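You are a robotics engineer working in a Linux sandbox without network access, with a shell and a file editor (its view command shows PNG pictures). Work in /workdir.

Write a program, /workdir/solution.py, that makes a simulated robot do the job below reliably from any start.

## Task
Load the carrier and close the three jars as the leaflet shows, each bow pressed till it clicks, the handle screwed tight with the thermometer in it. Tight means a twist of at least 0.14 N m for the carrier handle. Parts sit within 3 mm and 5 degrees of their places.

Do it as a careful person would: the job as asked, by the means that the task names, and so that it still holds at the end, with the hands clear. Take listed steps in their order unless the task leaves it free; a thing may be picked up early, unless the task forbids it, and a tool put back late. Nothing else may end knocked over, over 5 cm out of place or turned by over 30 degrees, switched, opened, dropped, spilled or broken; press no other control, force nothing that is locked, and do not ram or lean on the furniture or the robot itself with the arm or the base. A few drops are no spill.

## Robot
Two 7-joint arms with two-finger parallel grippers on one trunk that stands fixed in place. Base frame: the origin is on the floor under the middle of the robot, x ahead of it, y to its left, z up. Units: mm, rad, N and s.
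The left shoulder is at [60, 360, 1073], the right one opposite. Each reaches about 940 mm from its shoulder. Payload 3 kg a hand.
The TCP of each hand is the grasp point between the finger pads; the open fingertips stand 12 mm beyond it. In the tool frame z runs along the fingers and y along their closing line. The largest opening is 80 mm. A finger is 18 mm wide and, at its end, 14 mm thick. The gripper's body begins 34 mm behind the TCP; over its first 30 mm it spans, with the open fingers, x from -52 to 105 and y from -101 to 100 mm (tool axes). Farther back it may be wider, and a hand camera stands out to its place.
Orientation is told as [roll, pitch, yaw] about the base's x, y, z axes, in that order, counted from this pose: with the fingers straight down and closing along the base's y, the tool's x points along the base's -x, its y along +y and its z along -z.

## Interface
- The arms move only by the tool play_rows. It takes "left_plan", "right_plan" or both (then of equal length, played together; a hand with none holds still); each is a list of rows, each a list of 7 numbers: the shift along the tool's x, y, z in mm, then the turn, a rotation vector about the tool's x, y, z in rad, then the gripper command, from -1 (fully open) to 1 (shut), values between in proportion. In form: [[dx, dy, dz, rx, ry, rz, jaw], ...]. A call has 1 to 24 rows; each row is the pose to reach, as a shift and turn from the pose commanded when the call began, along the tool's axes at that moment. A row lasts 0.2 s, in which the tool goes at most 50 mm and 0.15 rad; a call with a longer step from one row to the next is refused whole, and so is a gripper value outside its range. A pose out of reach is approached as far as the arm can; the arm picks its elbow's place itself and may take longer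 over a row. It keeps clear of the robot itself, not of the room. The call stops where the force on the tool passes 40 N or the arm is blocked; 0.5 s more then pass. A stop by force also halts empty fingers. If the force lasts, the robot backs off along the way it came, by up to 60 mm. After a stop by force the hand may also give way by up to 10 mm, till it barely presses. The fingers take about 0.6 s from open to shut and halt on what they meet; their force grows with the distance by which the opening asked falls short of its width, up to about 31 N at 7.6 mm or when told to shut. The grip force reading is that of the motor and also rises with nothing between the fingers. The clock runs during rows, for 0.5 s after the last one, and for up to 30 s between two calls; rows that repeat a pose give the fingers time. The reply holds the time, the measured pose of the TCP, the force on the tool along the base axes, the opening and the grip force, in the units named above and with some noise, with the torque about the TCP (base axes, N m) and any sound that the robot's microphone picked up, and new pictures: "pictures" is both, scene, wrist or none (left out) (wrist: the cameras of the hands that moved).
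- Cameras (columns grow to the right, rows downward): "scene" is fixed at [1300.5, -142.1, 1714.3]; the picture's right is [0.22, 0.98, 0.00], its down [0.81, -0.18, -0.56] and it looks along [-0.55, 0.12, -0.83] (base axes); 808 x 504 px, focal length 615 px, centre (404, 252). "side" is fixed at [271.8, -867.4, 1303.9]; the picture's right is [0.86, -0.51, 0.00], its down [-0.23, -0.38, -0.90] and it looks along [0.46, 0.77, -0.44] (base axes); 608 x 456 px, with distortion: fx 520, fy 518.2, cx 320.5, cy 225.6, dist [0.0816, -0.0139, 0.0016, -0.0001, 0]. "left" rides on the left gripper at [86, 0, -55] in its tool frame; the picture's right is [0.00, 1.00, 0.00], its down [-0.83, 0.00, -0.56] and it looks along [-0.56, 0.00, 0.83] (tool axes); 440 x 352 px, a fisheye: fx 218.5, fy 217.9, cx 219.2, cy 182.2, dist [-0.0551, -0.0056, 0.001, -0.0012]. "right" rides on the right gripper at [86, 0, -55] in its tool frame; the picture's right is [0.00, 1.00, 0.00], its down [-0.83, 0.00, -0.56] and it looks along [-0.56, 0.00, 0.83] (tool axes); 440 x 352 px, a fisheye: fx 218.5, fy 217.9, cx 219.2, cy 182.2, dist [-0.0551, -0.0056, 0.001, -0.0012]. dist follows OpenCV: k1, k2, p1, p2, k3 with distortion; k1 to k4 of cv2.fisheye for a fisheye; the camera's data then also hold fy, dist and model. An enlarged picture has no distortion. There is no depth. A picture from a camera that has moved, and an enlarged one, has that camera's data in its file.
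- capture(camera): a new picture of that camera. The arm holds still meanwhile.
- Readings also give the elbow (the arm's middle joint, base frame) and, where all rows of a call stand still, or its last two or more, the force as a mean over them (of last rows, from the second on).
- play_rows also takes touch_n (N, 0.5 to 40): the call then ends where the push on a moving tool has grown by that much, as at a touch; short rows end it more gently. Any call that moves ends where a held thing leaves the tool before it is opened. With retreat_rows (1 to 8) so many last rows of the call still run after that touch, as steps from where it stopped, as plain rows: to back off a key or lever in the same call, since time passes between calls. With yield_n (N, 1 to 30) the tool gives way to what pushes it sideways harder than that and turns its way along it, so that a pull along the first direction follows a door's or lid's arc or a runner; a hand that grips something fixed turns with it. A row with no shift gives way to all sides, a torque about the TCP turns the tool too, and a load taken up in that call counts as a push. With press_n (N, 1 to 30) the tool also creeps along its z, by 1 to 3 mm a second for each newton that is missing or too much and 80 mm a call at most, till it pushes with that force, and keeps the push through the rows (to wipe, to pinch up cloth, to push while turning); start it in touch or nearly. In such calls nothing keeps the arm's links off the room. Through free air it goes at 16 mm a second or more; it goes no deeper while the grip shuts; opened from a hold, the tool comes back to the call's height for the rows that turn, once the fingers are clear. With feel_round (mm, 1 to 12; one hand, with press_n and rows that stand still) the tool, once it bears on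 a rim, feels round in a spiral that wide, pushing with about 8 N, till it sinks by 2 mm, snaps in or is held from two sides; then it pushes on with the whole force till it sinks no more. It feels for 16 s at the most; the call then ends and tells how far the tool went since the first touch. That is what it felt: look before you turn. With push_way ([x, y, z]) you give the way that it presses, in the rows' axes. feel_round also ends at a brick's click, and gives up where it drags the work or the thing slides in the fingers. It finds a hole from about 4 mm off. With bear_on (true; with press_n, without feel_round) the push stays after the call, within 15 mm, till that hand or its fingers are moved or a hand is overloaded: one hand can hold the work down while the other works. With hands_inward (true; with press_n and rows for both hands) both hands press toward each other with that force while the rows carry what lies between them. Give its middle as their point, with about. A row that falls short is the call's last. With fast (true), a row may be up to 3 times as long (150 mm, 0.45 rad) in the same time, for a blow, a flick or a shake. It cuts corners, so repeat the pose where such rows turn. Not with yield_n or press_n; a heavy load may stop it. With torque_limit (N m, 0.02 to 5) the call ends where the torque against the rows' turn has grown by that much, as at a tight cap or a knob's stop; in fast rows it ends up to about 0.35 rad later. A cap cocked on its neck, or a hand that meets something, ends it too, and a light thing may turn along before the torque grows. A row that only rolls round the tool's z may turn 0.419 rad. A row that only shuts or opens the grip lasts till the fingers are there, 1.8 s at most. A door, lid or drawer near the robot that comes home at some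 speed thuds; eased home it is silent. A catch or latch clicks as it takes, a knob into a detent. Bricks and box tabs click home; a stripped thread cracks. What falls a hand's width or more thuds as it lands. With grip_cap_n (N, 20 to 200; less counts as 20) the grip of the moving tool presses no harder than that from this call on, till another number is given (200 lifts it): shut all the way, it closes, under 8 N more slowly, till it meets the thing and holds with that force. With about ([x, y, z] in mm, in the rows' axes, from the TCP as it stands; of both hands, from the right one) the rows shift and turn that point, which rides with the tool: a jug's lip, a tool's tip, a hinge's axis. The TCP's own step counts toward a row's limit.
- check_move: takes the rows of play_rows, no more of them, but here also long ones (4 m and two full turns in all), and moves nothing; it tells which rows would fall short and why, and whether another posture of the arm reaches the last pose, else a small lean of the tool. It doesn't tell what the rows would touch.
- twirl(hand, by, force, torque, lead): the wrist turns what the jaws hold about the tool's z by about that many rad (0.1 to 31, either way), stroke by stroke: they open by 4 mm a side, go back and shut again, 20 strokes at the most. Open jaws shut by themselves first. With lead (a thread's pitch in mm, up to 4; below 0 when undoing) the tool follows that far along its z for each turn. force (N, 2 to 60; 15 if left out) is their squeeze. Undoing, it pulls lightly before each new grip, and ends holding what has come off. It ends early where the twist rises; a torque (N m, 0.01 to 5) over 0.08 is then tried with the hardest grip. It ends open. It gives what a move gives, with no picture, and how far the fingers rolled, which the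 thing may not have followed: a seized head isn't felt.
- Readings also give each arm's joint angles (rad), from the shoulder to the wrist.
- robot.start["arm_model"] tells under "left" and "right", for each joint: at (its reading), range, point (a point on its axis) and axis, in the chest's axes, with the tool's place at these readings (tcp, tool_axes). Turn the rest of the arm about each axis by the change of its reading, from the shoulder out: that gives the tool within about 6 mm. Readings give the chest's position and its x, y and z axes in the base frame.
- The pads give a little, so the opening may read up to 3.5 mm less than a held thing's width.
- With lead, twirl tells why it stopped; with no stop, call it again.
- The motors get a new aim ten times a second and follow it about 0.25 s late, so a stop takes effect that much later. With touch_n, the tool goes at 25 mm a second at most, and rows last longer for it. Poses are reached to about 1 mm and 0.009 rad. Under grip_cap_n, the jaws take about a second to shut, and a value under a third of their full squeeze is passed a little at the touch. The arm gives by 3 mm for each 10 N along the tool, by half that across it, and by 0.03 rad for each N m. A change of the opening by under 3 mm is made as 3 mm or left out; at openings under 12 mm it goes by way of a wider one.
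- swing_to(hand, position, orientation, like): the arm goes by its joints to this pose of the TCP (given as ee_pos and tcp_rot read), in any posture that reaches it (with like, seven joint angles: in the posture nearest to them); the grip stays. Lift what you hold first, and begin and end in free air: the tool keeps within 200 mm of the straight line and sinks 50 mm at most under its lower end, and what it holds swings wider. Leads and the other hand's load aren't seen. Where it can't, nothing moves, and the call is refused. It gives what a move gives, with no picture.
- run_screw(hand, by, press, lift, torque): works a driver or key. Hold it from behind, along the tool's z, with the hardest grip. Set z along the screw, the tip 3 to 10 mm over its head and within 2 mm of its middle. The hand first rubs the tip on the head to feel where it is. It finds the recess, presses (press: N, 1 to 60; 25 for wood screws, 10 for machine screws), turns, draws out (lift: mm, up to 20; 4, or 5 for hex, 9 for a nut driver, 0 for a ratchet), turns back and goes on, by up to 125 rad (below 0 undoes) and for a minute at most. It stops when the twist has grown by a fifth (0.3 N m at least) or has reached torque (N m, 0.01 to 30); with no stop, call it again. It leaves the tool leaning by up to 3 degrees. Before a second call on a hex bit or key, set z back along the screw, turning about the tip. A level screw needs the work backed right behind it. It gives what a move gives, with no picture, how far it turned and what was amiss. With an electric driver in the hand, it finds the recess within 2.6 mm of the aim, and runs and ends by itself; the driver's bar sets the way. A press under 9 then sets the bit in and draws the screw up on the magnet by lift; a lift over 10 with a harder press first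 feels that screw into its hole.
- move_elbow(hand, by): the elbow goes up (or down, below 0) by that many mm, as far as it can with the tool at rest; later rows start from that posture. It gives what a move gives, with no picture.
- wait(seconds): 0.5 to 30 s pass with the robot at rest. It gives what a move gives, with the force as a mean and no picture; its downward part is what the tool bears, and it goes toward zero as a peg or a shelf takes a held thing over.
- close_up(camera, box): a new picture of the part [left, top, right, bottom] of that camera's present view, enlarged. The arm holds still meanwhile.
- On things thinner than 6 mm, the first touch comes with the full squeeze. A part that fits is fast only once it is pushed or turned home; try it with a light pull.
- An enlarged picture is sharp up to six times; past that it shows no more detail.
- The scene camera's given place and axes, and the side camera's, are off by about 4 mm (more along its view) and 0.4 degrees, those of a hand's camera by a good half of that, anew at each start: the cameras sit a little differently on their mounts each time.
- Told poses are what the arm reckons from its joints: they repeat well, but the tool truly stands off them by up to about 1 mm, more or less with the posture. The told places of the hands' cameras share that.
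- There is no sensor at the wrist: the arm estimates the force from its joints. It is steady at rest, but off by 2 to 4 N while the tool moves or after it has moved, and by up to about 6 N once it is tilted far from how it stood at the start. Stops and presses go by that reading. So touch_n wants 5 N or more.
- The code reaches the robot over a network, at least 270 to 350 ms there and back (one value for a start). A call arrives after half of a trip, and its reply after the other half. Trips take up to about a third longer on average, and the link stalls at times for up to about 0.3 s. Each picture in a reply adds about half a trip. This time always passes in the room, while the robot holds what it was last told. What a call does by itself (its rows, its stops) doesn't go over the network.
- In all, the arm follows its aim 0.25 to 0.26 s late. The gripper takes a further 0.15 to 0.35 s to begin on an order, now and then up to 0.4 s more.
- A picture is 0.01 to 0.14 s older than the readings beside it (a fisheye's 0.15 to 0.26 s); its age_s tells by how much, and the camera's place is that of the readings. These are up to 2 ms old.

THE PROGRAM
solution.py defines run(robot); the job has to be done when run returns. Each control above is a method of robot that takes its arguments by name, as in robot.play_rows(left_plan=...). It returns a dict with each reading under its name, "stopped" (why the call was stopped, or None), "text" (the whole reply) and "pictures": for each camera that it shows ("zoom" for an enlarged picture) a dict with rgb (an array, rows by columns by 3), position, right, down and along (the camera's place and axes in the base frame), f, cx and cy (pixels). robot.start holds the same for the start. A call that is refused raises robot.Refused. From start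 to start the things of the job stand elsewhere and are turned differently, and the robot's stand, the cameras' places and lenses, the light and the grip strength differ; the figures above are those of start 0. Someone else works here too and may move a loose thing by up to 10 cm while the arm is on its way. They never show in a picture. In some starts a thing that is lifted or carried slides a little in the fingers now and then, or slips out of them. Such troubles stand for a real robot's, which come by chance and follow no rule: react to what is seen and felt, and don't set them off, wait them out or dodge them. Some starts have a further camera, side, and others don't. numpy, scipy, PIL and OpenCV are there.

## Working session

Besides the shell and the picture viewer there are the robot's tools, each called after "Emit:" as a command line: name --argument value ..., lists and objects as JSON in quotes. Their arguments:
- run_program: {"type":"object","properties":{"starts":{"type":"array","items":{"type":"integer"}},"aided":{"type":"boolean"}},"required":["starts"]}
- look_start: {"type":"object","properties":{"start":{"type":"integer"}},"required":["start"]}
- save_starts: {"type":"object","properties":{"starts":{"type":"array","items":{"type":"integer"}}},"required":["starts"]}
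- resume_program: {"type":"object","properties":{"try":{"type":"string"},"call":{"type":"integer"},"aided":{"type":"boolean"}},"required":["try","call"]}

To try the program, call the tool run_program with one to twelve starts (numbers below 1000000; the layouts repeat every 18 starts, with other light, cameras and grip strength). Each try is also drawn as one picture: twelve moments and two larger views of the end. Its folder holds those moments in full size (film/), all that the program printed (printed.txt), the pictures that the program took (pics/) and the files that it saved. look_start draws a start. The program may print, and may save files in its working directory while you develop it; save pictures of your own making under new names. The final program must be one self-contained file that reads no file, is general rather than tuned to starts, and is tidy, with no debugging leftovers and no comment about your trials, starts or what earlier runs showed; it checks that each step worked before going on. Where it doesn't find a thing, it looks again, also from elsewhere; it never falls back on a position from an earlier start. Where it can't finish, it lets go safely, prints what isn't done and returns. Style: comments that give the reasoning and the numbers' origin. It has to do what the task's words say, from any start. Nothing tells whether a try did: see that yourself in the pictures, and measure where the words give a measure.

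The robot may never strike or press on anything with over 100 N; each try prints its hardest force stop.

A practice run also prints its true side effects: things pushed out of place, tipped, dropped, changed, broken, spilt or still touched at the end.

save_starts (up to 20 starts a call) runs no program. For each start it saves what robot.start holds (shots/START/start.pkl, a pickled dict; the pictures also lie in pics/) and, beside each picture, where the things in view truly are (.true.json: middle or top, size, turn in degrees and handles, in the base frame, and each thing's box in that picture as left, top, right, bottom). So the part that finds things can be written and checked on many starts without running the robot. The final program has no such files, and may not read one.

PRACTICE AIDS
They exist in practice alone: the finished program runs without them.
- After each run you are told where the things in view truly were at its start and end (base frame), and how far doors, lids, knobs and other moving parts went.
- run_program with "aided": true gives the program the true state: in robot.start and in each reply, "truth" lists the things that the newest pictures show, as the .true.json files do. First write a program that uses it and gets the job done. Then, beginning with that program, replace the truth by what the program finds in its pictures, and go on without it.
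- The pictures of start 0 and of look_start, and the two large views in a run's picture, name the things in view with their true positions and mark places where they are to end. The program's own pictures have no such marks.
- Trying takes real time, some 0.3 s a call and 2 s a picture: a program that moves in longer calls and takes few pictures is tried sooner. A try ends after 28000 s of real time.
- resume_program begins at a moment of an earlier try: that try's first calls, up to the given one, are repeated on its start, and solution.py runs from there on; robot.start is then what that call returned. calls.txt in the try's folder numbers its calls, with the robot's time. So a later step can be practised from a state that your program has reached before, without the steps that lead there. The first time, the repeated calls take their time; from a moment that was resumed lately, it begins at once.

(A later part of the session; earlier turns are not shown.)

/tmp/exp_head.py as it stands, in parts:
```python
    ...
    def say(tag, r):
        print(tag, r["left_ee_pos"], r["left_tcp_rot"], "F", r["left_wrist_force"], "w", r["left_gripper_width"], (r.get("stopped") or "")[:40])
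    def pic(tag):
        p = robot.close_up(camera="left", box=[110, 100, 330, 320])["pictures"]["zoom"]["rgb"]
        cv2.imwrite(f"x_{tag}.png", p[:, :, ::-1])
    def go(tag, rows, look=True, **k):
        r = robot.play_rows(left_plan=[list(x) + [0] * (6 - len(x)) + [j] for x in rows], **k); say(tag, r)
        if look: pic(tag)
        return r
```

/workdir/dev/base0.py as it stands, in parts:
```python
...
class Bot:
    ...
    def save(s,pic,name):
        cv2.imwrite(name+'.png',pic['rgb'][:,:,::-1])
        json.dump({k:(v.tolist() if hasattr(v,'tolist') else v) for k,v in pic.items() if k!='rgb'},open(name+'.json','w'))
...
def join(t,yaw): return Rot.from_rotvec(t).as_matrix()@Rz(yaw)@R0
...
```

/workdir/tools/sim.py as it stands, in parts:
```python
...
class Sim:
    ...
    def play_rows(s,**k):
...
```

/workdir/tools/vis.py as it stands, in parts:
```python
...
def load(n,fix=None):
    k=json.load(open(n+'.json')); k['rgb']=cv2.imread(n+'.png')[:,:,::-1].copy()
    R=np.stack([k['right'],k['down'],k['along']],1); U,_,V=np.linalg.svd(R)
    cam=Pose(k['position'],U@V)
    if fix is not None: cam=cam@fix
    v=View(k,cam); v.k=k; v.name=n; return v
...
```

```bash
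cd /workdir && cat /tmp/exp_head.py; cat /tmp/xs.py; ls runs | tail -30; cat tools/build.sh; cat dev/log.py
```

```text
import cv2, numpy as np
j = 1 - 76 / 40
def run(robot):
    def say(tag, r):
        print(tag, r["left_ee_pos"], r["left_tcp_rot"], "F", r["left_wrist_force"], "w", r["left_gripper_width"], (r.get("stopped") or "")[:40])
    def pic(tag):
        p = robot.close_up(camera="left", box=[110, 100, 330, 320])["pictures"]["zoom"]["rgb"]
        cv2.imwrite(f"x_{tag}.png", p[:, :, ::-1])
    def go(tag, rows, look=True, **k):
        r = robot.play_rows(left_plan=[list(x) + [0] * (6 - len(x)) + [j] for x in rows], **k); say(tag, r)
        if look: pic(tag)
        return r
import cv2,numpy as np,glob,sys
ims=[]
for p in sorted(glob.glob(sorted(glob.glob('/workdir/runs/*'))[-1]+'/x_*.png')):
    im=cv2.resize(cv2.imread(p),(360,360)); cv2.putText(im,p.split('x_')[1],(4,20),0,.7,(0,255,255),2); ims.append(im)
ims+=[ims[0]*0]*(-len(ims)%5)
cv2.imwrite('/tmp/m.png',np.vstack([np.hstack(ims[i:i+5]) for i in range(0,len(ims),5)]))
042_start42
042_start43
042_start44
042_start45
042_start46
042_start47
042_start48
042_start49
042_start50
042_start51
042_start52
042_start53
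043_start44
044_start54
044_start55
044_start56
044_start57
044_start58
044_start59
044_start60
044_start61
044_start62
044_start63
044_start64
044_start65
045_start59
046_start59
047_start59
048_start59
049_start59
#!/bin/bash
cd /workdir; if [ "$1" = final ]; then cat src/p*.py > solution.py; else cat src/p*.py dev/log.py "$@" > solution.py; fi; python3 -m py_compile solution.py && wc -l solution.py


# ======== development log
import json, pickle, time as _time, traceback
_LOG = open("log.txt", "w"); _N = [0, 0]; _LINK = [None]
def log(*a): print(*a, file=_LOG, flush=True)
def _r(v, n=1): return np.round(np.asarray(v, float), n).tolist()
_call = Link.call
def _logged_call(self, name, **kw):
    _LINK[0] = self
    r = _call(self, name, **kw); _N[0] += 1
    if name != "close_up":
        h = kw.get("hand") or ("left" if "left_plan" in kw else "right"); plan = kw.get(h + "_plan")
        extra = [l for l in r["text"].split("\n") if not l.startswith(("left_", "right_", "time", "chest", "left joints", "right joints", "stopped", "truth"))]
        log(f"    c{_N[0]} t={r['time']:.0f} {h[0]} {name if not plan else len(plan)} {({k: v for k, v in kw.items() if 'plan' not in k}) or ''} p={_r(r[h + '_ee_pos'])} r={_r(np.array(r[h + '_tcp_rot']) / DEG, 0)} F={_r(r[h + '_wrist_force'])} Tz={r[h + '_torque'][2]} w={r[h + '_gripper_width']} J={_r(np.array(r[h + '_joint angles'])[[1, 2, 6]])}", ("STOP " + r["stopped"][:110]) if r["stopped"] else "", " | ".join(extra)[:200])
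    return r
Link.call = _logged_call
_vinit = View.__init__
def _view_init(self, picture, camera):
    _vinit(self, picture, camera); _N[1] += 1; self.n = _N[1]; self.raw = picture["rgb"]
    cv2.imwrite(f"v{self.n:03d}.png", picture["rgb"][:, :, ::-1])
    json.dump(dict(f=picture["f"], cx=picture["cx"], cy=picture["cy"], position=camera.p.tolist(), right=camera.R[:, 0].tolist(), down=camera.R[:, 1].tolist(), along=camera.R[:, 2].tolist()), open(f"v{self.n:03d}.json", "w"))
View.__init__ = _view_init
_track = track
def track(view, shape, guess, loose, pivot, screens):
    t0 = _time.process_time(); fit = _track(view, shape, guess, loose, pivot, screens)
    log(f"  v{view.n:03d} {shape.name} loose={_r(loose)} m={fit.match:.2f}/{fit.shown:.1f} at={_r(fit.pose(shape.middle))} d={_r(fit.pose(shape.middle) - guess(shape.middle))} rot={_r(turn_of(fit.pose.R @ guess.R.T) / DEG)} {_time.process_time() - t0:.1f}s")
    flat = lambda P: (P.p, P.R)
    pickle.dump(dict(shape=shape.name, guess=flat(guess), loose=loose, pivot=pivot, fit=flat(fit.pose), match=fit.match, stage=_STAGE[:], screens=[(flat(p), type(s).__name__, flat(s.pose), s.half) for p, s in screens]), open(f"v{view.n:03d}.pkl", "ab"))
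    return fit
_STAGE = []
def _say(a):
    if isinstance(a, Arm): return a.name
    if isinstance(a, Thing): return f"{a.shape.name}@{_r(a.middle, 0)}"
    if isinstance(a, (Seat,)): return a.shape.name
    if isinstance(a, Shape): return a.name
    if isinstance(a, list) and a and isinstance(a[0], Seat): return ""
    if isinstance(a, list): return ",".join(_say(x) for x in a).strip(",")
    return ""
def _wrap(cls, name, after=None):
    f = getattr(cls, name)
    def g(self, *a, **k):
        log(f"{name} " + " ".join(_say(x) for x in a)); _STAGE.append(name)
        try: r = f(self, *a, **k)
        except Trouble as t:
            if not getattr(t, "told", 0): log(f"TROUBLE in {name} after c{_N[0]}: {t}"); t.told = 1
            raise
        finally: _STAGE.pop()
        if after: after(self, r, *a)
        return r
    setattr(cls, name, g)
for _n in "explore lose recover make_room put_aside hand_over put_on insert press_bow screw tighten line_up check stand_down sight_held visit".split(): _wrap(Job, _n)
_wrap(Job, "calibrate", lambda s, r, arm: log("  lens", _r(arm.lens.p), _r(turn_of(arm.lens.R) / DEG, 2)))
_wrap(Job, "pick", lambda s, arm, *a: arm and log(f"  GOT {_say(arm.load)} {arm.name} role={arm.grasp.role} spot={_r(arm.grasp.spot)} lean={lean_of(arm.pose) / DEG:.0f} w={arm.reading('gripper_width')} in tool {_r(arm.load.offset(arm.grasp.spot))}"))
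_wrap(Job, "fetch_carrier", lambda s, r, *a: log("  lane", s.lane and _r(s.lane, 0)))
_wrap(World, "find_part", lambda s, r, v, sh, w: log("  things", f"v{v[-1].n} ways={len(w)}", " ".join(_say(t) + f"/{np.arccos(np.clip(t.pose.R[2, 2], -1, 1)) / DEG:.0f}" for t in s.all(sh) if not t.base)))
def _dump(J):
    T = J.world.things + [t for t in J.world.astray if t not in J.world.things]; flat = lambda P: (P.p, P.R)
    ref = lambda b: None if b is None else b.name if isinstance(b, Arm) else T.index(b)
    gi = lambda g: g and next((s.name, G.index(g)) for s, G in GRASPS.items() if g in G)
    pickle.dump(dict(things=[(t.shape.name, ref(t.base), flat(t.offset)) for t in T], top=J.world.top, lane=J.lane, astray=[ref(t) for t in J.world.astray],
        seats=[(ref(s.thing), s.fastened) for s in J.seats], arms=[(flat(a.aim), a.opening, flat(a.lens), ref(a.load), gi(a.grasp), a.tries) for a in J.arms],
        model=J.link.readings["arm_model"]), open(f"s{_N[0]:04d}.pkl", "wb"))
def _restore(J, file):
    d = pickle.load(open(file, "rb")); SH = {s.name: s for s in (*LYING, LEAFLET)}
    T = J.world.things = [Thing(SH[n], Pose(*o)) for n, _, o in d["things"]]
    ref = lambda b: None if b is None else J.arms[b == "right"] if isinstance(b, str) else T[b]
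    for t, (_, b, _) in zip(T, d["things"]): t.base = ref(b)
    J.world.top, J.lane, J.world.astray = d["top"], d["lane"], [ref(t) for t in d["astray"]]
    for s, (t, sec) in zip(J.seats, d["seats"]): s.thing, s.fastened = ref(t), sec
    for a, (aim, op, lens, load, g, tries) in zip(J.arms, d["arms"]):
        a.aim, a.opening, a.lens, a.load, a.grasp, a.tries = Pose(*aim), op, Pose(*lens), ref(load), g and GRASPS[SH[g[0]]][g[1]], tries
    return d
for _n in ("mount", "recover"):
    def _g(self, *a, _f=getattr(Job, _n)):
        _dump(self); return _f(self, *a)
    setattr(Job, _n, _g)
RESUME = None; UNTIL = None
_jobrun = Job.run
def _resumed(self):
    if not RESUME:
        for arm in self.arms: arm.park()
        self.persist(lambda: self.explore() or True)
    else:
        _restore(self, RESUME); _N[0] = int(RESUME[-8:-4])
        if self.world.astray: self.persist(lambda: self.recover() or True)
    for count in range(len(self.seats[:UNTIL])):
        self.persist(lambda: self.mount(self.seats[:count + 1]))
def _traced(self):
    try: _resumed(self)
    except Trouble: raise
    except Exception: log(traceback.format_exc()); raise
Job.run = _traced
_run = run
def run(robot):
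    if RESUME: robot.start.setdefault("arm_model", pickle.load(open(RESUME, "rb"))["model"])
    try: _run(robot)
    except Exception:
        log(traceback.format_exc()); print(traceback.format_exc()[-600:])
    log("END", _N)
```

```bash
cd /workdir && cat runs/044_start59/printed.txt | head -40; sed -n 66,135p runs/044_start59/calls.txt | cut -c1-260; ls runs/044_start59 runs/044_start59/pics | head -60
```

```text
again: the jar doesn't sit right
again: stopped in row 2 (left hand): the force on the tool passed its limit at 40 N (the readings are from after the stop); the commanded pose is now the measured one
again: the left hand met something over the jar
again: the ring slipped from the right hand
again: the bow slipped from the right hand
done
66 202.4 s play_rows
67 202.8 s close_up
68 203.6 s close_up
69 206.8 s play_rows
70 207.1 s close_up
71 209.2 s play_rows
72 211.3 s play_rows
73 213.0 s play_rows
74 213.4 s close_up
75 215.7 s play_rows
76 220.1 s play_rows
77 220.6 s close_up
78 221.3 s close_up
79 223.0 s play_rows
80 224.4 s play_rows
81 225.5 s play_rows
82 226.6 s play_rows
83 230.3 s play_rows
84 231.8 s play_rows
85 233.3 s play_rows
86 233.8 s close_up
87 239.1 s play_rows
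88 242.8 s play_rows
89 243.2 s close_up
90 250.0 s play_rows
91 252.5 s play_rows
92 252.8 s close_up
93 257.5 s play_rows
94 261.6 s play_rows
95 261.9 s close_up
96 266.3 s play_rows
97 270.4 s play_rows
98 270.7 s close_up
99 275.2 s play_rows
100 279.9 s play_rows
101 280.3 s close_up
102 282.8 s play_rows
103 283.1 s close_up
104 285.9 s play_rows
105 286.2 s close_up
106 288.8 s play_rows
107 289.1 s close_up
108 293.2 s play_rows
109 297.9 s play_rows
110 298.4 s close_up
111 300.5 s play_rows
112 300.9 s close_up
113 304.7 s play_rows
114 305.1 s close_up
115 308.4 s play_rows
116 308.7 s close_up
117 321.8 s play_rows
118 324.5 s play_rows
119 324.9 s close_up
120 328.8 s play_rows
121 330.2 s play_rows
122 330.7 s close_up
123 334.8 s play_rows
124 336.3 s play_rows
125 338.4 s play_rows
126 338.8 s close_up
127 346.1 s play_rows
128 347.7 s play_rows
129 348.0 s close_up
130 350.9 s play_rows
131 351.3 s close_up
132 354.0 s play_rows
133 354.4 s close_up
134 357.4 s play_rows
135 357.8 s close_up
runs/044_start59:
calls.txt
film
film.png
pics
printed.txt
solution.py

runs/044_start59/pics:
000_left.json
000_left.png
000_right.json
000_right.png
000_scene.json
000_scene.png
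000_side.json
000_side.png
005_zoom.json
005_zoom.png
008_zoom.json
008_zoom.png
011_zoom.json
011_zoom.png
013_zoom.json
013_zoom.png
017_zoom.json
017_zoom.png
020_zoom.json
020_zoom.png
023_zoom.json
023_zoom.png
025_zoom.json
025_zoom.png
029_zoom.json
029_zoom.png
032_zoom.json
032_zoom.png
035_zoom.json
035_zoom.png
039_zoom.json
039_zoom.png
042_zoom.json
042_zoom.png
045_zoom.json
045_zoom.png
049_zoom.json
049_zoom.png
054_zoom.json
054_zoom.png
062_zoom.json
062_zoom.png
065_zoom.json
065_zoom.png
070_zoom.json
070_zoom.png
073_zoom.json
073_zoom.png
074_zoom.json
074_zoom.png
086_zoom.json
```

```bash
cd /workdir && cat /tmp/exp_head.py > solution.py && cat >> solution.py <<'EOF'
    say("start", robot.start)
    r = robot.play_rows(left_plan=[[0]*6+[1]]); say("shut", r); print(r["left_grip_force"])
    pic("a_shut")
    go("b_open", [[0,0,0]])
    go("c_up", [[0,0,-15]])
EOF
cat runs/049_start59/solution.py | tail -20; cat runs/049_start59/printed.txt
```

```text
        print(tag, r["left_ee_pos"], r["left_tcp_rot"], "F", r["left_wrist_force"], "w", r["left_gripper_width"], (r.get("stopped") or "")[:40])
    def pic(tag):
        p = robot.close_up(camera="left", box=[110, 100, 330, 320])["pictures"]["zoom"]["rgb"]
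        cv2.imwrite(f"x_{tag}.png", p[:, :, ::-1])
    def go(tag, rows, look=True, **k):
        r = robot.play_rows(left_plan=[list(x) + [0] * (6 - len(x)) + [j] for x in rows], **k); say(tag, r)
        if look: pic(tag)
        return r
    say("start", robot.start)
    go("0open", [[0, 0, 0]])
    def shut():
        r = robot.play_rows(left_plan=[[0, 0, 0, 0, 0, 0, 1]]); return r
    z = 0
    for k, dz in enumerate((-8, -6, -4, -3, -2, -1, 0, 1, 2, 3, 4, 6, 8)):
        robot.play_rows(left_plan=[[0, 0, dz - z, 0, 0, 0, j]]); z = dz
        r = shut(); w = r["left_gripper_width"]
        robot.play_rows(left_plan=[[0, 0, -10, 0, 0, 0, 1]])
        r = robot.play_rows(left_plan=[[0, 0, 2 * i, 0, 0, 0, 1] for i in range(1, 6)] + [[0, 0, 13, 0, 0, 0, 1]])
        r2 = robot.play_rows(left_plan=[[0, 0, 0, 0, 0, 0, j]]); robot.play_rows(left_plan=[[0, 0, -3, 0, 0, 0, j]])
        print(dz, "z", r["left_ee_pos"][2], "w", w, r["left_gripper_width"], "F", r["left_wrist_force"][2], r2["left_wrist_force"]); pic(f"1{k:02d}_{dz}")
start [688.6, 236.9, 796.7] [0.002, -0.002, -1.311] F [-2.1, -1.4, 2.5] w 55.6 
0open [688.8, 236.9, 796.9] [0.0, 0.0, -1.311] F [-0.9, 0.7, 2.6] w 75.6 
-8 z 801.7 w 56.9 56.9 F -0.1 [1.1, -1.2, -2.3]
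-6 z 799.5 w 56.9 56.9 F -1.0 [-0.4, -0.6, 0.3]
-4 z 798.0 w 56.9 56.9 F -1.7 [0.4, -1.4, -1.8]
-3 z 796.9 w 56.9 56.9 F -2.1 [3.1, -0.8, 0.7]
-2 z 797.0 w 56.9 56.9 F 1.3 [1.5, -1.1, 2.4]
-1 z 796.8 w 56.9 56.9 F 3.8 [2.1, -0.2, 0.3]
0 z 796.7 w 56.9 57.1 F 5.2 [1.1, -2.3, 0.8]
1 z 796.9 w 57.1 57.1 F 6.2 [0.4, -2.4, 0.6]
2 z 797.0 w 57.1 57.1 F 7.4 [2.7, -1.7, -0.2]
3 z 796.8 w 57.1 57.1 F 11.0 [0.8, 0.3, 1.3]
4 z 796.7 w 57.1 57.1 F 10.5 [1.6, -0.8, 1.2]
6 z 796.4 w 55.8 55.8 F 16.5 [1.6, -1.5, 2.2]
8 z 796.4 w 55.8 55.8 F 21.5 [-0.3, -1.7, 2.1]
```

Emit:
resume_program --try "044_start59" --call 74

```text
start 59: the program ran to its end; ended at 220 s after 6 calls; force stops 0; side effects: none; picture: runs/050_start59/film.png
truly, at the start (base frame, mm): jar carrier middle [763.0, 49.0, 751.0], turned -13.0 degrees; small jar of apricots middle [691.0, 237.0, 778.0], turned -102.0 degrees; rubber ring middle [665.0, -150.0, 758.0], turned -88.0 degrees; glass lid middle [683.0, 340.0, 746.0], turned -102.0 degrees; small jar of apricots middle [576.0, 164.0, 778.0], turned 169.0 degrees; rubber ring middle [755.0, -147.0, 758.0], turned -88.0 degrees; glass lid middle [606.0, 490.0, 746.0], turned 135.0 degrees; small jar of apricots middle [789.0, 262.0, 778.0], turned -7.0 degrees; rubber ring middle [845.0, -143.0, 758.0], turned -88.0 degrees; glass lid middle [884.0, 293.0, 746.0], turned 49.0 degrees; dial thermometer middle [771.0, -407.0, 761.0], turned -163.0 degrees; spring bow middle [592.0, 386.0, 746.0], turned -9.0 degrees; spring bow middle [739.0, 471.0, 746.0], turned 90.0 degrees; spring bow middle [822.0, 400.0, 746.0], turned -91.0 degrees; carrier handle middle [600.0, -372.0, 754.0], turned 50.0 degrees; draining board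 middle [757.0, -202.0, 765.0], turned -88.0 degrees
truly, at the end (base frame, mm): jar carrier middle [688.0, 22.0, 751.0], turned -9.0 degrees; small jar of apricots middle [693.0, 237.0, 778.0], turned -102.0 degrees; rubber ring middle [665.0, -150.0, 758.0], turned -88.0 degrees; glass lid middle [683.0, 340.0, 746.0], turned -102.0 degrees; small jar of apricots middle [636.0, 2.0, 783.0], turned 122.0 degrees; rubber ring middle [755.0, -147.0, 758.0], turned -88.0 degrees; glass lid middle [606.0, 490.0, 746.0], turned 135.0 degrees; small jar of apricots middle [789.0, 262.0, 778.0], turned -7.0 degrees; rubber ring middle [845.0, -143.0, 758.0], turned -88.0 degrees; glass lid middle [884.0, 293.0, 746.0], turned 49.0 degrees; dial thermometer middle [771.0, -407.0, 761.0], turned -163.0 degrees; spring bow middle [592.0, 386.0, 746.0], turned -9.0 degrees; spring bow middle [739.0, 471.0, 746.0], turned 90.0 degrees; spring bow middle [822.0, 400.0, 746.0], turned -91.0 degrees; carrier handle middle [600.0, -372.0, 754.0], turned 50.0 degrees; leaflet middle [1069.0, 68.0, 873.0], turned -99.0 degrees
start [688.8, 236.9, 796.5] [0.001, -0.003, -1.311] F [0.8, -0.2, 1.3] w 76.1 
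shut [689.0, 237.1, 796.7] [0.0, -0.003, -1.311] F [-0.1, -1.8, 1.4] w 57.1 
36.8
b_open [689.0, 237.1, 796.7] [0.0, -0.003, -1.311] F [-0.6, -0.4, 1.7] w 76.1 
c_up [688.6, 237.1, 811.4] [0.0, -0.003, -1.311] F [1.9, -1.7, -0.1] w 76.1
```

```bash
cd /workdir && cp /tmp/final_v39.py solution.py && md5sum solution.py && python3 /tmp/xs.py && ls runs | tail -3 && cat runs/045_start59/printed.txt runs/046_start59/printed.txt runs/047_start59/printed.txt runs/048_start59/printed.txt | cut -c1-170
```

```text
8f329883887339c9bc0a4d9477b729e4  solution.py
048_start59
049_start59
050_start59
start [731.4, -13.1, 801.8] [0.009, 0.002, -1.344] F [-0.1, -1.2, 1.2] T [0.07, 0.07, 0.07] w 75.6 g 0.1 None
t_ee_pos: [620.3, -539.8, 998.8]
right_tcp_rot: [0.003, -0.002, 1.572]
right_wrist_force: [-0.7, 1.0, 1.3]
right_mean force: [-0.65, 1.0, 1.17]
right_torque: [-0.25, -0.07, 0.06]
right_gripper_width: 79.9
right_grip_force: 0.1
right_joint angles: [-0.782, 0.222, 0.494, 2.005, -0.127, 0.948, -1.796]
right_elbow: [186.8, -430.8, 1364.9]
left joints allow a turn about the tool's z of: [3.142, -3.142]
chest position: [-0.1, 0.1, 1073.0]
chest axes: [[1.0, 0.0, 0.0], [0.0, 1.0, 0.0], [0.0, 0.0, 1.0]]
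1up15 [731.4, -12.4, 813.8] [0.009, 0.004, -1.342] F [1.3, -1.5, -1.6] T [0.13, 0.19, 0.01] w 75.6 g 0.1 None
2up60 [730.9, -12.8, 860.3] [0.011, 0.002, -1.342] F [0.2, 0.0, -2.0] T [-0.13, 0.04, -0.03] w 75.6 g 0.0 None
wait [730.9, -12.9, 860.7] [0.011, 0.002, -1.342] F [0.1, -1.2, -2.6] T [-0.02, 0.0, -0.02] w 75.6 g 0.0 None
3shut [730.8, -12.8, 860.8] [0.007, 0.002, -1.342] F [-0.5, 0.7, 0.7] T [-0.08, -0.06, 0.0] w 56.9 g 36.7 None
4down [731.7, -12.9, 817.1] [0.005, 0.002, -1.342] F [0.1, -2.1, 0.2] T [0.25, 0.11, 0.19] w 56.9 g 37.0 stopped in row 17 (left hand): the force on the tool changed by a
5open [731.5, -13.0, 816.0] [0.004, 0.002, -1.342] F [2.0, -1.5, -1.1] T [0.22, 0.28, 0.21] w 76.0 g 0.0 None
6up [731.0, -12.9, 875.4] [0.004, 0.002, -1.342] F [1.7, 0.3, -3.1] T [0.02, 0.18, 0.16] w 76.0 g 0.1 None
0press [731.6, -13.1, 801.7] [0.009, 0.002, -1.344] F [-0.1, -0.8, 4.1] w 75.6 
1press [731.8, -13.1, 801.6] [0.009, 0.004, -1.342] F [-0.6, -0.5, 5.9] w 75.4 
2press [732.1, -13.2, 801.3] [0.011, 0.004, -1.342] F [-1.3, -0.1, 9.4] w 75.4 
3press [732.1, -13.3, 801.3] [0.01, 0.005, -1.342] F [-0.3, -1.7, 10.2] w 75.4 
4press [732.2, -13.3, 801.2] [0.01, 0.005, -1.342] F [-0.6, -1.4, 11.7] w 75.4 
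5press [732.4, -13.3, 801.1] [0.012, 0.007, -1.342] F [-2.3, -0.4, 15.2] w 75.2 
6press [732.5, -13.3, 801.0] [0.014, 0.007, -1.342] F [-3.3, 0.4, 16.4] w 75.1 
7press [732.8, -13.1, 800.9] [0.016, 0.007, -1.342] F [-7.0, 1.3, 21.4] w 74.9 
8press [732.7, -13.1, 800.9] [0.017, 0.007, -1.342] F [-5.6, 1.8, 21.6] w 75.1 
9press [732.8, -13.1, 800.8] [0.019, 0.007, -1.342] F [-6.4, 2.3, 23.3] w 74.9 
a_up [731.2, -12.2, 814.1] [0.009, 0.004, -1.342] F [1.4, -2.2, -2.0] w 75.6 
b_up [731.1, -12.5, 860.6] [0.009, 0.002, -1.342] F [0.3, 1.0, -3.3] w 75.6 
1ry_dn [732.1, -13.4, 801.1] [0.011, 0.007, -1.342] F [-1.5, -0.1, 11.0] w 75.4 
1ry_a [733.1, -19.2, 804.0] [0.014, 0.141, -1.34] F [-1.2, -7.3, 16.5] w 75.2 
1ry_up [732.6, -15.1, 806.1] [0.007, 0.169, -1.339] F [2.2, -1.0, -1.3] w 75.6 
1ry_b [731.9, -14.7, 806.6] [0.005, 0.005, -1.341] F [0.7, 0.0, -1.8] w 75.8 
1ry_dn2 [732.1, -14.9, 801.9] [0.002, 0.005, -1.341] F [1.3, -0.5, 1.4] w 75.6 stopped in row 6 (left hand): the force 
2rx_dn [732.6, -14.9, 801.5] [0.007, 0.007, -1.34] F [-2.7, 1.7, 12.8] w 75.1 
2rx_a [737.0, -13.8, 804.8] [-0.103, 0.007, -1.339] F [0.3, 5.9, 15.6] w 75.6 
2rx_up [734.4, -14.2, 806.8] [-0.126, 0.009, -1.339] F [3.9, 0.2, -1.7] w 76.0 
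2rx_b [733.5, -15.4, 806.7] [0.003, 0.0, -1.341] F [1.3, -1.5, -1.4] w 75.2 
2rx_dn2 [734.2, -14.8, 801.6] [0.007, 0.003, -1.34] F [0.6, -0.5, 0.0] w 75.4 stopped in row 6 (left hand): the force 
3x_dn [735.0, -14.8, 801.2] [0.012, 0.007, -1.341] F [-5.8, 0.9, 13.7] w 75.1 
3x_a [733.4, -8.7, 801.4] [0.014, -0.004, -1.342] F [2.2, -5.3, 13.4] w 75.6 
3x_up [731.2, -4.9, 804.0] [0.009, 0.003, -1.34] F [0.6, 0.2, -1.6] w 75.6 
3x_b [733.3, -13.7, 803.7] [0.007, 0.009, -1.34] F [-0.3, 2.6, -2.6] w 75.4 
3x_dn2 [733.6, -14.3, 801.8] [0.005, 0.009, -1.339] F [0.6, 0.6, 0.7] w 75.6 stopped in row 5 (left hand): the force 
4y_dn [734.4, -13.8, 801.3] [0.009, 0.007, -1.339] F [-2.7, 3.2, 11.6] w 75.1 
4y_a [741.2, -14.3, 801.2] [0.009, 0.007, -1.339] F [-6.4, 1.0, 12.9] w 74.5 
4y_up [741.1, -13.4, 805.0] [0.003, 0.007, -1.341] F [0.4, -2.7, -3.6] w 75.4 
4y_b [735.3, -14.8, 806.2] [0.011, 0.007, -1.339] F [5.1, -0.7, -2.4] w 76.0 
4y_dn2 [735.0, -14.7, 802.1] [0.007, 0.008, -1.339] F [2.4, -0.1, 3.2] w 75.8 stopped in row 6 (left hand): the force 
z_up [733.0, -15.2, 845.8] [0.007, 0.008, -1.339] F [2.0, -1.1, -0.3] w 75.6 
00press [731.6, -13.1, 801.7] [0.009, 0.002, -1.342] F [-0.3, -0.7, 4.3] w 75.6 
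01press [731.9, -13.1, 801.5] [0.009, 0.004, -1.342] F [-1.0, -0.3, 7.3] w 75.4 
02press [732.0, -13.1, 801.3] [0.011, 0.004, -1.342] F [-1.0, -1.2, 10.2] w 75.4 
03press [732.2, -13.2, 801.1] [0.01, 0.005, -1.342] F [-1.8, -0.8, 13.3] w 75.4 
04press [732.3, -13.2, 801.0] [0.014, 0.007, -1.342] F [-3.8, 0.6, 16.8] w 75.1 
05press [732.4, -13.2, 800.9] [0.016, 0.007, -1.342] F [-4.8, 2.0, 20.4] w 75.1 
06press [732.5, -13.2, 800.9] [0.018, 0.007, -1.342] F [-5.2, 2.6, 21.6] w 75.1 
07press [732.6, -13.1, 800.8] [0.02, 0.007, -1.342] F [-7.0, 3.8, 25.0] w 74.9 
08press [732.9, -13.2, 800.6] [0.023, 0.005, -1.341] F [-9.4, 4.8, 28.7] w 74.5 
09press [733.1, -13.2, 800.5] [0.026, 0.005, -1.34] F [-11.6, 6.1, 31.9] w 74.3 
10press [733.5, -13.3, 800.3] [0.029, 0.005, -1.339] F [-13.9, 7.0, 35.2] w 74.2 
wait [733.9, -13.9, 800.5] [0.029, 0.005, -1.339] F [-8.2, 3.2, 34.0] w 74.9 
r_up [730.8, -12.6, 809.8] [0.009, 0.002, -1.342] F [1.4, -1.8, -0.1] w 75.6 
s_up [731.0, -12.6, 855.6] [0.011, 0.002, -1.342] F [1.0, -1.2, -1.8] w 75.6 
```

```bash
cd /workdir && cat src/p3_vision.py
```

```text
# ---------------------------------------------------------------- pictures


class View:
    """An enlarged picture (a plain pinhole one), with its edges."""

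    BINS = 12

    def __init__(self, picture, camera):
        self.camera = camera
        self.f, self.centre = picture["f"], np.array([picture["cx"], picture["cy"]]) - 0.5
        self.rgb = cv2.GaussianBlur(picture["rgb"].astype(np.float32), (0, 0), 1.0)
        self.size = np.array(self.rgb.shape[1::-1])
        # The root evens out the contrast of edges in shadow and in light. The gradient is kept with
        # its angle doubled, so that dark on light counts like light on dark, in any colour.
        tone = np.sqrt(self.rgb + 8)
        gx, gy = (cv2.Sobel(tone, cv2.CV_32F, *way, scale=1 / 8) for way in ((1, 0), (0, 1)))
        self.gradient = np.dstack([(gx * gx - gy * gy).sum(2), (2 * gx * gy).sum(2)])
        # Most pixels show no edge: their gradient is the grain of this camera.
        self.grain = max(np.sqrt(np.median(np.linalg.norm(self.gradient, axis=2))), 0.012)
        self.responses, self.masks = {}, {}

    def project(self, points):
        v = self.camera.local(points)
        return self.centre + self.f * v[..., :2] / np.maximum(v[..., 2:], 1)

    def inside(self, pixels, border=3):
        return ((pixels > border) & (pixels < self.size - 1 - border)).all(-1)

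    def normals(self, points, tangents):
        n = unit(self.project(points + 0.1 * tangents) - self.project(points))
        return np.stack([-n[..., 1], n[..., 0]], -1)

    def scale(self, point):
        """Pixels to the millimetre at that point."""
        return self.f / max(self.camera.local(point)[2], 1)

    def lookup(self, image, pixels, *more):
        u, v = np.moveaxis(np.clip(np.rint(pixels), 0, self.size - 1).astype(int), -1, 0)
        return image[(v, u, *more)]

    def mask(self, colour):
        """Where the picture shows this colour. The table top, the greenest large area in view, is
        the reference, which takes out the camera's cast and exposure."""
        if not self.masks:
            log = np.log(self.rgb + 4)
            tint = np.dstack([log[..., 0] - log[..., 1], log[..., 2] - log[..., 1], log[..., 1]])
            greyness = 2 * tint[..., 0] + tint[..., 1]
            tint -= np.median(tint[greyness < np.percentile(greyness, 5) + 0.12], axis=0)
            for name, (low, high) in COLOURS.items():
                self.masks[name] = cv2.inRange(tint, low, high)
        return self.masks[colour]

    def cover(self, outlines):
        """A mask of the convex hulls of these sets of points."""
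        mask = np.zeros(self.rgb.shape[:2], np.uint8)
        for points in outlines:
            pixels = np.clip(self.project(points), -5000, 5000).astype(np.int32)
            cv2.fillConvexPoly(mask, cv2.convexHull(pixels), 1)
        return cv2.dilate(mask, np.ones((7, 7), np.uint8))

    def response(self, slack):
        """For each direction of edge: how clearly (0 to 1) one lies within `slack` pixels."""
        slack = max(1, round(slack))
        if slack not in self.responses:
            soft = self.gradient / (np.linalg.norm(self.gradient, axis=2, keepdims=True) + (4 * self.grain) ** 2)
            disc = cv2.getStructuringElement(cv2.MORPH_ELLIPSE, (2 * slack + 1,) * 2)
            maps = [np.maximum(soft @ np.float32(level(2 * np.pi * k / self.BINS)[:2]), 0) ** 4
                    for k in range(self.BINS)]
            self.responses[slack] = np.dstack([cv2.GaussianBlur(cv2.dilate(m, disc), (0, 0), slack / 2) for m in maps])
        return self.responses[slack]

    def edges_near(self, pixels, normals, width):
        """Along each normal, the way in pixels to the nearest clear edge that runs across it (or nan)."""
        steps = np.arange(-np.ceil(width) - 1, np.ceil(width) + 1.1, 0.5)
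        at = (pixels[:, None] + steps[:, None] * normals[:, None]).astype(np.float32)
        g = cv2.remap(self.gradient, at, None, cv2.INTER_CUBIC)
        nx, ny = normals.T[:, :, None]
        along = g[..., 0] * (nx * nx - ny * ny) + g[..., 1] * 2 * nx * ny
        e = np.sqrt(np.maximum(along, 0)) / self.grain
        a, b, c = e[:, :-2], e[:, 1:-1], e[:, 2:]
        peak = (b >= a) & (b > c) & (b > 2.5) & (along > 0.75 * np.linalg.norm(g, axis=2))[:, 1:-1]
        # A faint edge gives way to a strong one beside it, a far one to a near one.
        merit = peak * np.sqrt(b) * np.exp(-(steps[1:-1] / width) ** 2)
        i, k = np.arange(len(e)), merit.argmax(1)
        a, b, c = a[i, k], b[i, k], c[i, k]
        offset = steps[k + 1] + 0.25 * (c - a) / np.maximum(2 * b - a - c, 1e-6)
        return np.where(merit[i, k] > 0, offset, np.nan)


def outline(view, shape, pose, screens=()):
    """The points and tangents (base frame) of the shape's edges that the camera can see, given the
    (pose, solid) pairs that may screen it."""
    eye = pose.local(view.camera.p)
    parts = list(shape.edges)
    for radius, z0, z1 in shape.walls:
        half = np.arccos(min(1.0, radius / max(np.hypot(eye[0], eye[1]), 1e-6)))
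        for side in (-half, half):
            foot = radius * level(heading(eye) + side)
            parts.append(line(foot + z0 * UP, foot + z1 * UP, max(2, (z1 - z0) / 20)))
    points, tangents = (np.vstack(x) for x in zip(*parts))
    seen = ~hidden(points, eye, [(Pose(), s) for s in shape.opaque], -0.25)
    points, tangents = pose(points[seen]), tangents[seen] @ pose.R.T
    seen = ~hidden(points, view.camera.p, screens, 1.0)
    return points[seen], tangents[seen]


def rough_scores(view, shape, R, places, slack, screens=(), most=90):
    """How well the shape, turned by R, meets edges within `slack` mm at each of the places."""
    middle = places.mean(0)
    points, tangents = outline(view, shape, Pose(middle, R), screens)
    if len(points) < 8:
        return np.zeros(len(places))
    some = np.linspace(0, len(points) - 1, min(most, len(points))).astype(int)
    points, normals = points[some], view.normals(points[some], tangents[some])
    bins = np.rint(np.arctan2(normals[:, 1], normals[:, 0]) / np.pi * view.BINS).astype(int) % view.BINS
    pixels = view.project(points + (places - middle)[:, None])
    shown = view.inside(pixels)
    found = view.lookup(view.response(slack * view.scale(middle)), pixels, bins) * shown
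    return found.sum(1) / np.maximum(shown.sum(1), 0.8 * len(points))


@dataclass
class Fit:
    pose: Pose
    match: float = 0.0      # share of the visible outline that lies on edges of the picture
    shown: float = 0.0      # share of the outline that lies in the picture


def refine(view, shape, guess, loose, pivot, start, slack, screens=()):
    """Fit the outline to the picture's edges by Gauss-Newton steps with Tukey's weights. `loose` tells
    how far the guess may be off: along (mm) and about (degrees) its own three axes, at its point `pivot`."""
    pose, axes, scale = start, guess.R, view.scale(guess(shape.middle))
    prior = 1 / (np.maximum(loose, 1e-3) * np.repeat([1, DEG], 3)) ** 2
    finest = max(1.5, 0.45 * scale)
    for width in np.geomspace(max(slack * scale, finest), finest, 5).tolist() + [finest]:
        points, tangents = outline(view, shape, pose, screens)
        shown = view.inside(view.project(points))
        if shown.sum() < 10:
            return Fit(pose)
        points, normals = points[shown], view.normals(points[shown], tangents[shown])
        offsets = view.edges_near(view.project(points), normals, width)
        good = np.isfinite(offsets)
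        v = view.camera.local(points[good])
        n = normals[good]
        pull = np.column_stack([n, -(n * v[:, :2]).sum(1) / v[:, 2]]) * view.f / v[:, 2:] @ view.camera.R.T
        J = np.hstack([pull @ axes, np.cross(points[good] - pose(pivot), pull) @ axes])
        off = np.concatenate([(pose(pivot) - guess(pivot)) @ axes, turn_of(pose.R @ guess.R.T) @ axes])
        step = np.zeros(6)
        for _ in range(3):
            # Neighbouring points err alike, so each counts as if it were good to a millimetre only.
            w = np.maximum(1 - ((offsets[good] - J @ step) / (1.5 * width)) ** 2, 0) ** 2 / max(scale, 2) ** 2
            step = np.linalg.solve(J.T * w @ J + np.diag(prior), J.T * w @ offsets[good] - prior * off)
        pose = pose.turned(axes @ step[3:], pose(pivot)).moved(axes @ step[:3])
    return Fit(pose, float((np.abs(offsets[good] - J @ step) < 0.7 * finest).sum() / len(points)), shown.mean())


def track(view, shape, guess, loose, pivot, screens):
    """Find the shape near the guess: first on grids that reach twice `loose` and get finer, which
    keeps the fit from locking on a neighbouring edge, then by refine, from there and from the guess."""
    lever = np.abs(shape.wire - pivot).max() * DEG
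    unit_mm = np.repeat([1, lever], 3)
    reach, best = 2 * np.array(loose, float) * unit_mm, guess
    while True:
        step = max(1.0, reach[:3].max() / 6, reach[3:].max() / 3.5)
        counts = (reach / step + 0.4).astype(int)
        ticks = [np.arange(-n, n + 1) * step / k for n, k in zip(counts, unit_mm)]
        shifts, tries = grid(*ticks[:3]) @ guess.R.T, []
        for angles in grid(*ticks[3:]):
            R = best.R @ turn(angles * DEG)
            places = best(pivot) - R @ pivot + shifts
            scores = rough_scores(view, shape, R, places, 0.6 * step, screens)
            tries.append((scores.max(), Pose(places[scores.argmax()], R)))
        best = max(tries, key=lambda t: t[0])[1]
        if step == 1.0:
            fits = [refine(view, shape, guess, loose, pivot, start, 1.2, screens) for start in (guess, best)]
            return max(fits, key=lambda fit: fit.match)
        reach = np.minimum(reach, [1.7 * step] * 3 + [step] * 3)


def search(view, shape, lying, taken):
    """All fits of the shape, lying anywhere in a wide picture, whose colours are right.
    `taken` masks the parts of the picture that known things account for."""
    step, scale = lying.step, view.f / (view.camera.p[2] - TABLE)

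    def disc(radius):
        return cv2.getStructuringElement(cv2.MORPH_ELLIPSE, (2 * round(radius * scale) + 1,) * 2)

    def with_colour(pivots, mask, offset):
        pixels = view.project(pivots + offset)
        return pivots[view.inside(pixels) & (view.lookup(mask, pixels) > 0)]

    # The shape turns about its first mark. Flanks and slants depend on the line of sight, so the
    # places are tried in tiles of 120 mm.
    masks = {colour: cv2.dilate(view.mask(colour), disc(0.8 * step)) for colour, _ in lying.marks[1:]}
    colour, pivot = lying.marks[0]
    patches = cv2.morphologyEx(view.mask(colour) * (1 - taken), cv2.MORPH_OPEN, disc(lying.patch))
    pivots = grid(np.arange(*WORK_X, step), np.arange(*WORK_Y, step), [TABLE + lying.height])
    pivots = with_colour(pivots, cv2.dilate(patches, disc(lying.reach)), 0)
    tiles = (pivots[:, :2] // 120) @ (1, 100)
    turns = [turn(UP * angle * DEG) @ R for R in lying.rests for angle in lying.headings]
    tries = []
    for tile in np.unique(tiles):
        for R in turns:
            some = pivots[tiles == tile]
            for colour, point in lying.marks[1:]:
                some = with_colour(some, masks[colour], R @ np.subtract(point, pivot))
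            if len(some):
                places = some - R @ pivot
                scores = rough_scores(view, shape, R, places, 0.7 * step)
                tries += [(scores[i], Pose(places[i], R)) for i in np.argsort(-scores)[:60] if scores[i] > 0.35]
    tried, fits = [], []
    for _, pose in sorted(tries, key=lambda t: -t[0]):
        if len(tried) < 12 and not any(shape.alike(pose, other, 3 * step) for other in tried):
            tried.append(pose)
            fits.append(refine(view, shape, pose, lying.loose, shape.middle, pose, step))
    return fits
```

```bash
cd /workdir && cat /tmp/exp_head.py > solution.py && cat >> solution.py <<'EOF'
    rng = np.random.default_rng(1)
    at = np.zeros(3); out = []
    for k in range(160):
        to = np.array([rng.uniform(-1, 1), rng.uniform(-1.5, 1.5), rng.uniform(-3, 3)])
        robot.play_rows(left_plan=[[*(to - at), 0, 0, 0, j]]); at = to
        r = robot.play_rows(left_plan=[[0] * 6 + [1]])
        robot.play_rows(left_plan=[[0] * 6 + [j]])
        r2 = robot.play_rows(left_plan=[[0, 0, 4, 0, 0, 0, j]]); at = at + (0, 0, 4)
        out.append((r["left_ee_pos"][2], r["left_gripper_width"], r2["left_wrist_force"][2]))
        if r2["left_wrist_force"][2] > 8:
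            print("STUCK", k, to, out[-1]); pic("stuck"); break
    np.save("scan.npy", np.array(out))
    print(len(out))
EOF
```

```text
(no output)
```

Emit:
resume_program --try "044_start59" --call 74

```text
start 59: the program ran to its end; ended at 1134 s after 640 calls; force stops 0; side effects: none; picture: runs/051_start59/film.png
truly, at the start (base frame, mm): jar carrier middle [763.0, 49.0, 751.0], turned -13.0 degrees; small jar of apricots middle [691.0, 237.0, 778.0], turned -102.0 degrees; rubber ring middle [665.0, -150.0, 758.0], turned -88.0 degrees; glass lid middle [683.0, 340.0, 746.0], turned -102.0 degrees; small jar of apricots middle [576.0, 164.0, 778.0], turned 169.0 degrees; rubber ring middle [755.0, -147.0, 758.0], turned -88.0 degrees; glass lid middle [606.0, 490.0, 746.0], turned 135.0 degrees; small jar of apricots middle [789.0, 262.0, 778.0], turned -7.0 degrees; rubber ring middle [845.0, -143.0, 758.0], turned -88.0 degrees; glass lid middle [884.0, 293.0, 746.0], turned 49.0 degrees; dial thermometer middle [771.0, -407.0, 761.0], turned -163.0 degrees; spring bow middle [592.0, 386.0, 746.0], turned -9.0 degrees; spring bow middle [739.0, 471.0, 746.0], turned 90.0 degrees; spring bow middle [822.0, 400.0, 746.0], turned -91.0 degrees; carrier handle middle [600.0, -372.0, 754.0], turned 50.0 degrees; draining board middle [757.0, -202.0, 765.0], turned -88.0 degrees
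truly, at the end (base frame, mm): jar carrier middle [688.0, 22.0, 751.0], turned -9.0 degrees; small jar of apricots middle [688.0, 239.0, 778.0], turned -90.0 degrees; rubber ring middle [665.0, -150.0, 758.0], turned -88.0 degrees; glass lid middle [683.0, 340.0, 746.0], turned -102.0 degrees; small jar of apricots middle [636.0, 2.0, 783.0], turned 122.0 degrees; rubber ring middle [755.0, -147.0, 758.0], turned -88.0 degrees; glass lid middle [606.0, 490.0, 746.0], turned 135.0 degrees; small jar of apricots middle [789.0, 262.0, 778.0], turned -7.0 degrees; rubber ring middle [845.0, -143.0, 758.0], turned -88.0 degrees; glass lid middle [884.0, 293.0, 746.0], turned 49.0 degrees; dial thermometer middle [771.0, -407.0, 761.0], turned -163.0 degrees; spring bow middle [592.0, 386.0, 746.0], turned -9.0 degrees; spring bow middle [739.0, 471.0, 746.0], turned 90.0 degrees; spring bow middle [822.0, 400.0, 746.0], turned -91.0 degrees; carrier handle middle [600.0, -372.0, 754.0], turned 50.0 degrees; leaflet middle [1069.0, 68.0, 873.0], turned -99.0 degrees
160
```

```bash
cd /workdir && cp solution.py /tmp/scan.py && cp /tmp/final_v39.py solution.py && python3 -c "
import numpy as np,glob
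a=np.load(sorted(glob.glob('runs/*/scan.npy'))[-1]); a=a[np.argsort(a[:,0])]
print(' '.join(f'{z:.1f}:{w:.1f}' for z,w,f in a))"
```

```text
793.1:54.2 793.2:54.2 793.3:55.8 793.3:54.2 793.4:54.2 793.6:55.6 793.6:54.7 793.6:54.2 793.7:54.2 793.7:55.8 793.7:54.2 793.8:54.2 793.8:54.2 793.9:54.2 794.0:56.0 794.1:54.2 794.1:55.8 794.1:54.2 794.2:55.4 794.3:54.2 794.5:55.8 794.6:55.8 794.7:54.2 794.7:54.2 794.7:55.6 794.7:54.7 794.7:54.2 794.7:54.2 794.7:54.4 794.8:55.8 794.8:55.3 794.8:55.4 794.9:54.2 794.9:55.1 794.9:56.0 794.9:55.8 795.0:54.2 795.1:54.2 795.2:54.2 795.3:54.2 795.3:54.2 795.4:54.2 795.4:54.2 795.4:54.2 795.4:55.6 795.4:55.8 795.5:55.6 795.5:54.2 795.5:54.2 795.6:54.2 795.6:54.2 795.6:55.6 795.6:54.2 795.7:54.2 795.7:54.2 795.8:54.2 795.8:54.2 795.8:54.2 795.8:54.7 795.9:55.8 795.9:55.6 796.0:54.2 796.0:54.2 796.0:54.2 796.0:56.0 796.0:54.2 796.0:54.2 796.1:56.0 796.1:54.2 796.1:55.6 796.1:54.2 796.2:54.2 796.3:55.1 796.3:55.1 796.3:54.2 796.5:55.8 796.6:55.8 796.6:55.3 796.7:55.3 796.8:56.2 796.8:56.3 796.8:56.2 796.9:57.8 796.9:58.0 796.9:56.3 797.0:57.6 797.0:56.3 797.0:56.3 797.0:55.4 797.1:56.3 797.1:56.3 797.2:56.3 797.2:55.4 797.2:57.2 797.2:57.8 797.3:56.7 797.3:56.9 797.3:56.2 797.3:58.0 797.4:58.3 797.4:57.2 797.4:56.3 797.4:55.4 797.4:56.3 797.4:56.3 797.5:56.3 797.5:58.3 797.5:58.1 797.5:56.3 797.6:56.3 797.6:56.3 797.6:56.3 797.6:58.3 797.6:56.3 797.7:56.3 797.8:56.3 797.9:56.3 797.9:56.3 798.0:56.9 798.0:57.8 798.0:56.3 798.1:58.0 798.1:56.3 798.1:56.3 798.2:56.3 798.3:56.3 798.3:58.0 798.3:56.9 798.3:56.3 798.4:56.5 798.5:56.3 798.5:56.3 798.5:56.3 798.6:56.3 798.6:56.3 798.6:56.3 798.7:56.3 798.7:56.3 798.7:56.3 798.8:56.3 798.8:58.3 798.8:56.3 798.8:56.3 799.0:56.3 799.0:56.3 799.0:57.8 799.0:57.1 799.0:56.3 799.0:56.3 799.0:56.3 799.0:56.3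 799.2:56.3 799.2:56.3 799.2:56.3 799.3:56.3 799.4:56.3 799.5:56.3 799.6:56.3 799.7:56.3 800.2:56.3
```

```bash
cd /workdir && md5sum solution.py && sed -e 's/rng.uniform(-3, 3)/rng.uniform(-14, -2)/' -e 's/range(160)/range(110)/' /tmp/scan.py > solution.py && grep -n "uniform\|range" solution.py
```

```text
8f329883887339c9bc0a4d9477b729e4  solution.py
15:    for k in range(110):
16:        to = np.array([rng.uniform(-1, 1), rng.uniform(-1.5, 1.5), rng.uniform(-14, -2)])
```

Emit:
resume_program --try "044_start59" --call 74

```text
start 59: the program ran to its end; ended at 839 s after 440 calls; force stops 0; side effects: none; picture: runs/052_start59/film.png
truly, at the start (base frame, mm): jar carrier middle [763.0, 49.0, 751.0], turned -13.0 degrees; small jar of apricots middle [691.0, 237.0, 778.0], turned -102.0 degrees; rubber ring middle [665.0, -150.0, 758.0], turned -88.0 degrees; glass lid middle [683.0, 340.0, 746.0], turned -102.0 degrees; small jar of apricots middle [576.0, 164.0, 778.0], turned 169.0 degrees; rubber ring middle [755.0, -147.0, 758.0], turned -88.0 degrees; glass lid middle [606.0, 490.0, 746.0], turned 135.0 degrees; small jar of apricots middle [789.0, 262.0, 778.0], turned -7.0 degrees; rubber ring middle [845.0, -143.0, 758.0], turned -88.0 degrees; glass lid middle [884.0, 293.0, 746.0], turned 49.0 degrees; dial thermometer middle [771.0, -407.0, 761.0], turned -163.0 degrees; spring bow middle [592.0, 386.0, 746.0], turned -9.0 degrees; spring bow middle [739.0, 471.0, 746.0], turned 90.0 degrees; spring bow middle [822.0, 400.0, 746.0], turned -91.0 degrees; carrier handle middle [600.0, -372.0, 754.0], turned 50.0 degrees; draining board middle [757.0, -202.0, 765.0], turned -88.0 degrees
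truly, at the end (base frame, mm): jar carrier middle [688.0, 22.0, 751.0], turned -9.0 degrees; small jar of apricots middle [688.0, 236.0, 778.0], turned -90.0 degrees; rubber ring middle [665.0, -150.0, 758.0], turned -88.0 degrees; glass lid middle [683.0, 340.0, 746.0], turned -102.0 degrees; small jar of apricots middle [636.0, 2.0, 783.0], turned 122.0 degrees; rubber ring middle [755.0, -147.0, 758.0], turned -88.0 degrees; glass lid middle [606.0, 490.0, 746.0], turned 135.0 degrees; small jar of apricots middle [789.0, 262.0, 778.0], turned -7.0 degrees; rubber ring middle [845.0, -143.0, 758.0], turned -88.0 degrees; glass lid middle [884.0, 293.0, 746.0], turned 49.0 degrees; dial thermometer middle [771.0, -407.0, 761.0], turned -163.0 degrees; spring bow middle [592.0, 386.0, 746.0], turned -9.0 degrees; spring bow middle [739.0, 471.0, 746.0], turned 90.0 degrees; spring bow middle [822.0, 400.0, 746.0], turned -91.0 degrees; carrier handle middle [600.0, -372.0, 754.0], turned 50.0 degrees; leaflet middle [1069.0, 68.0, 873.0], turned -99.0 degrees
110
```

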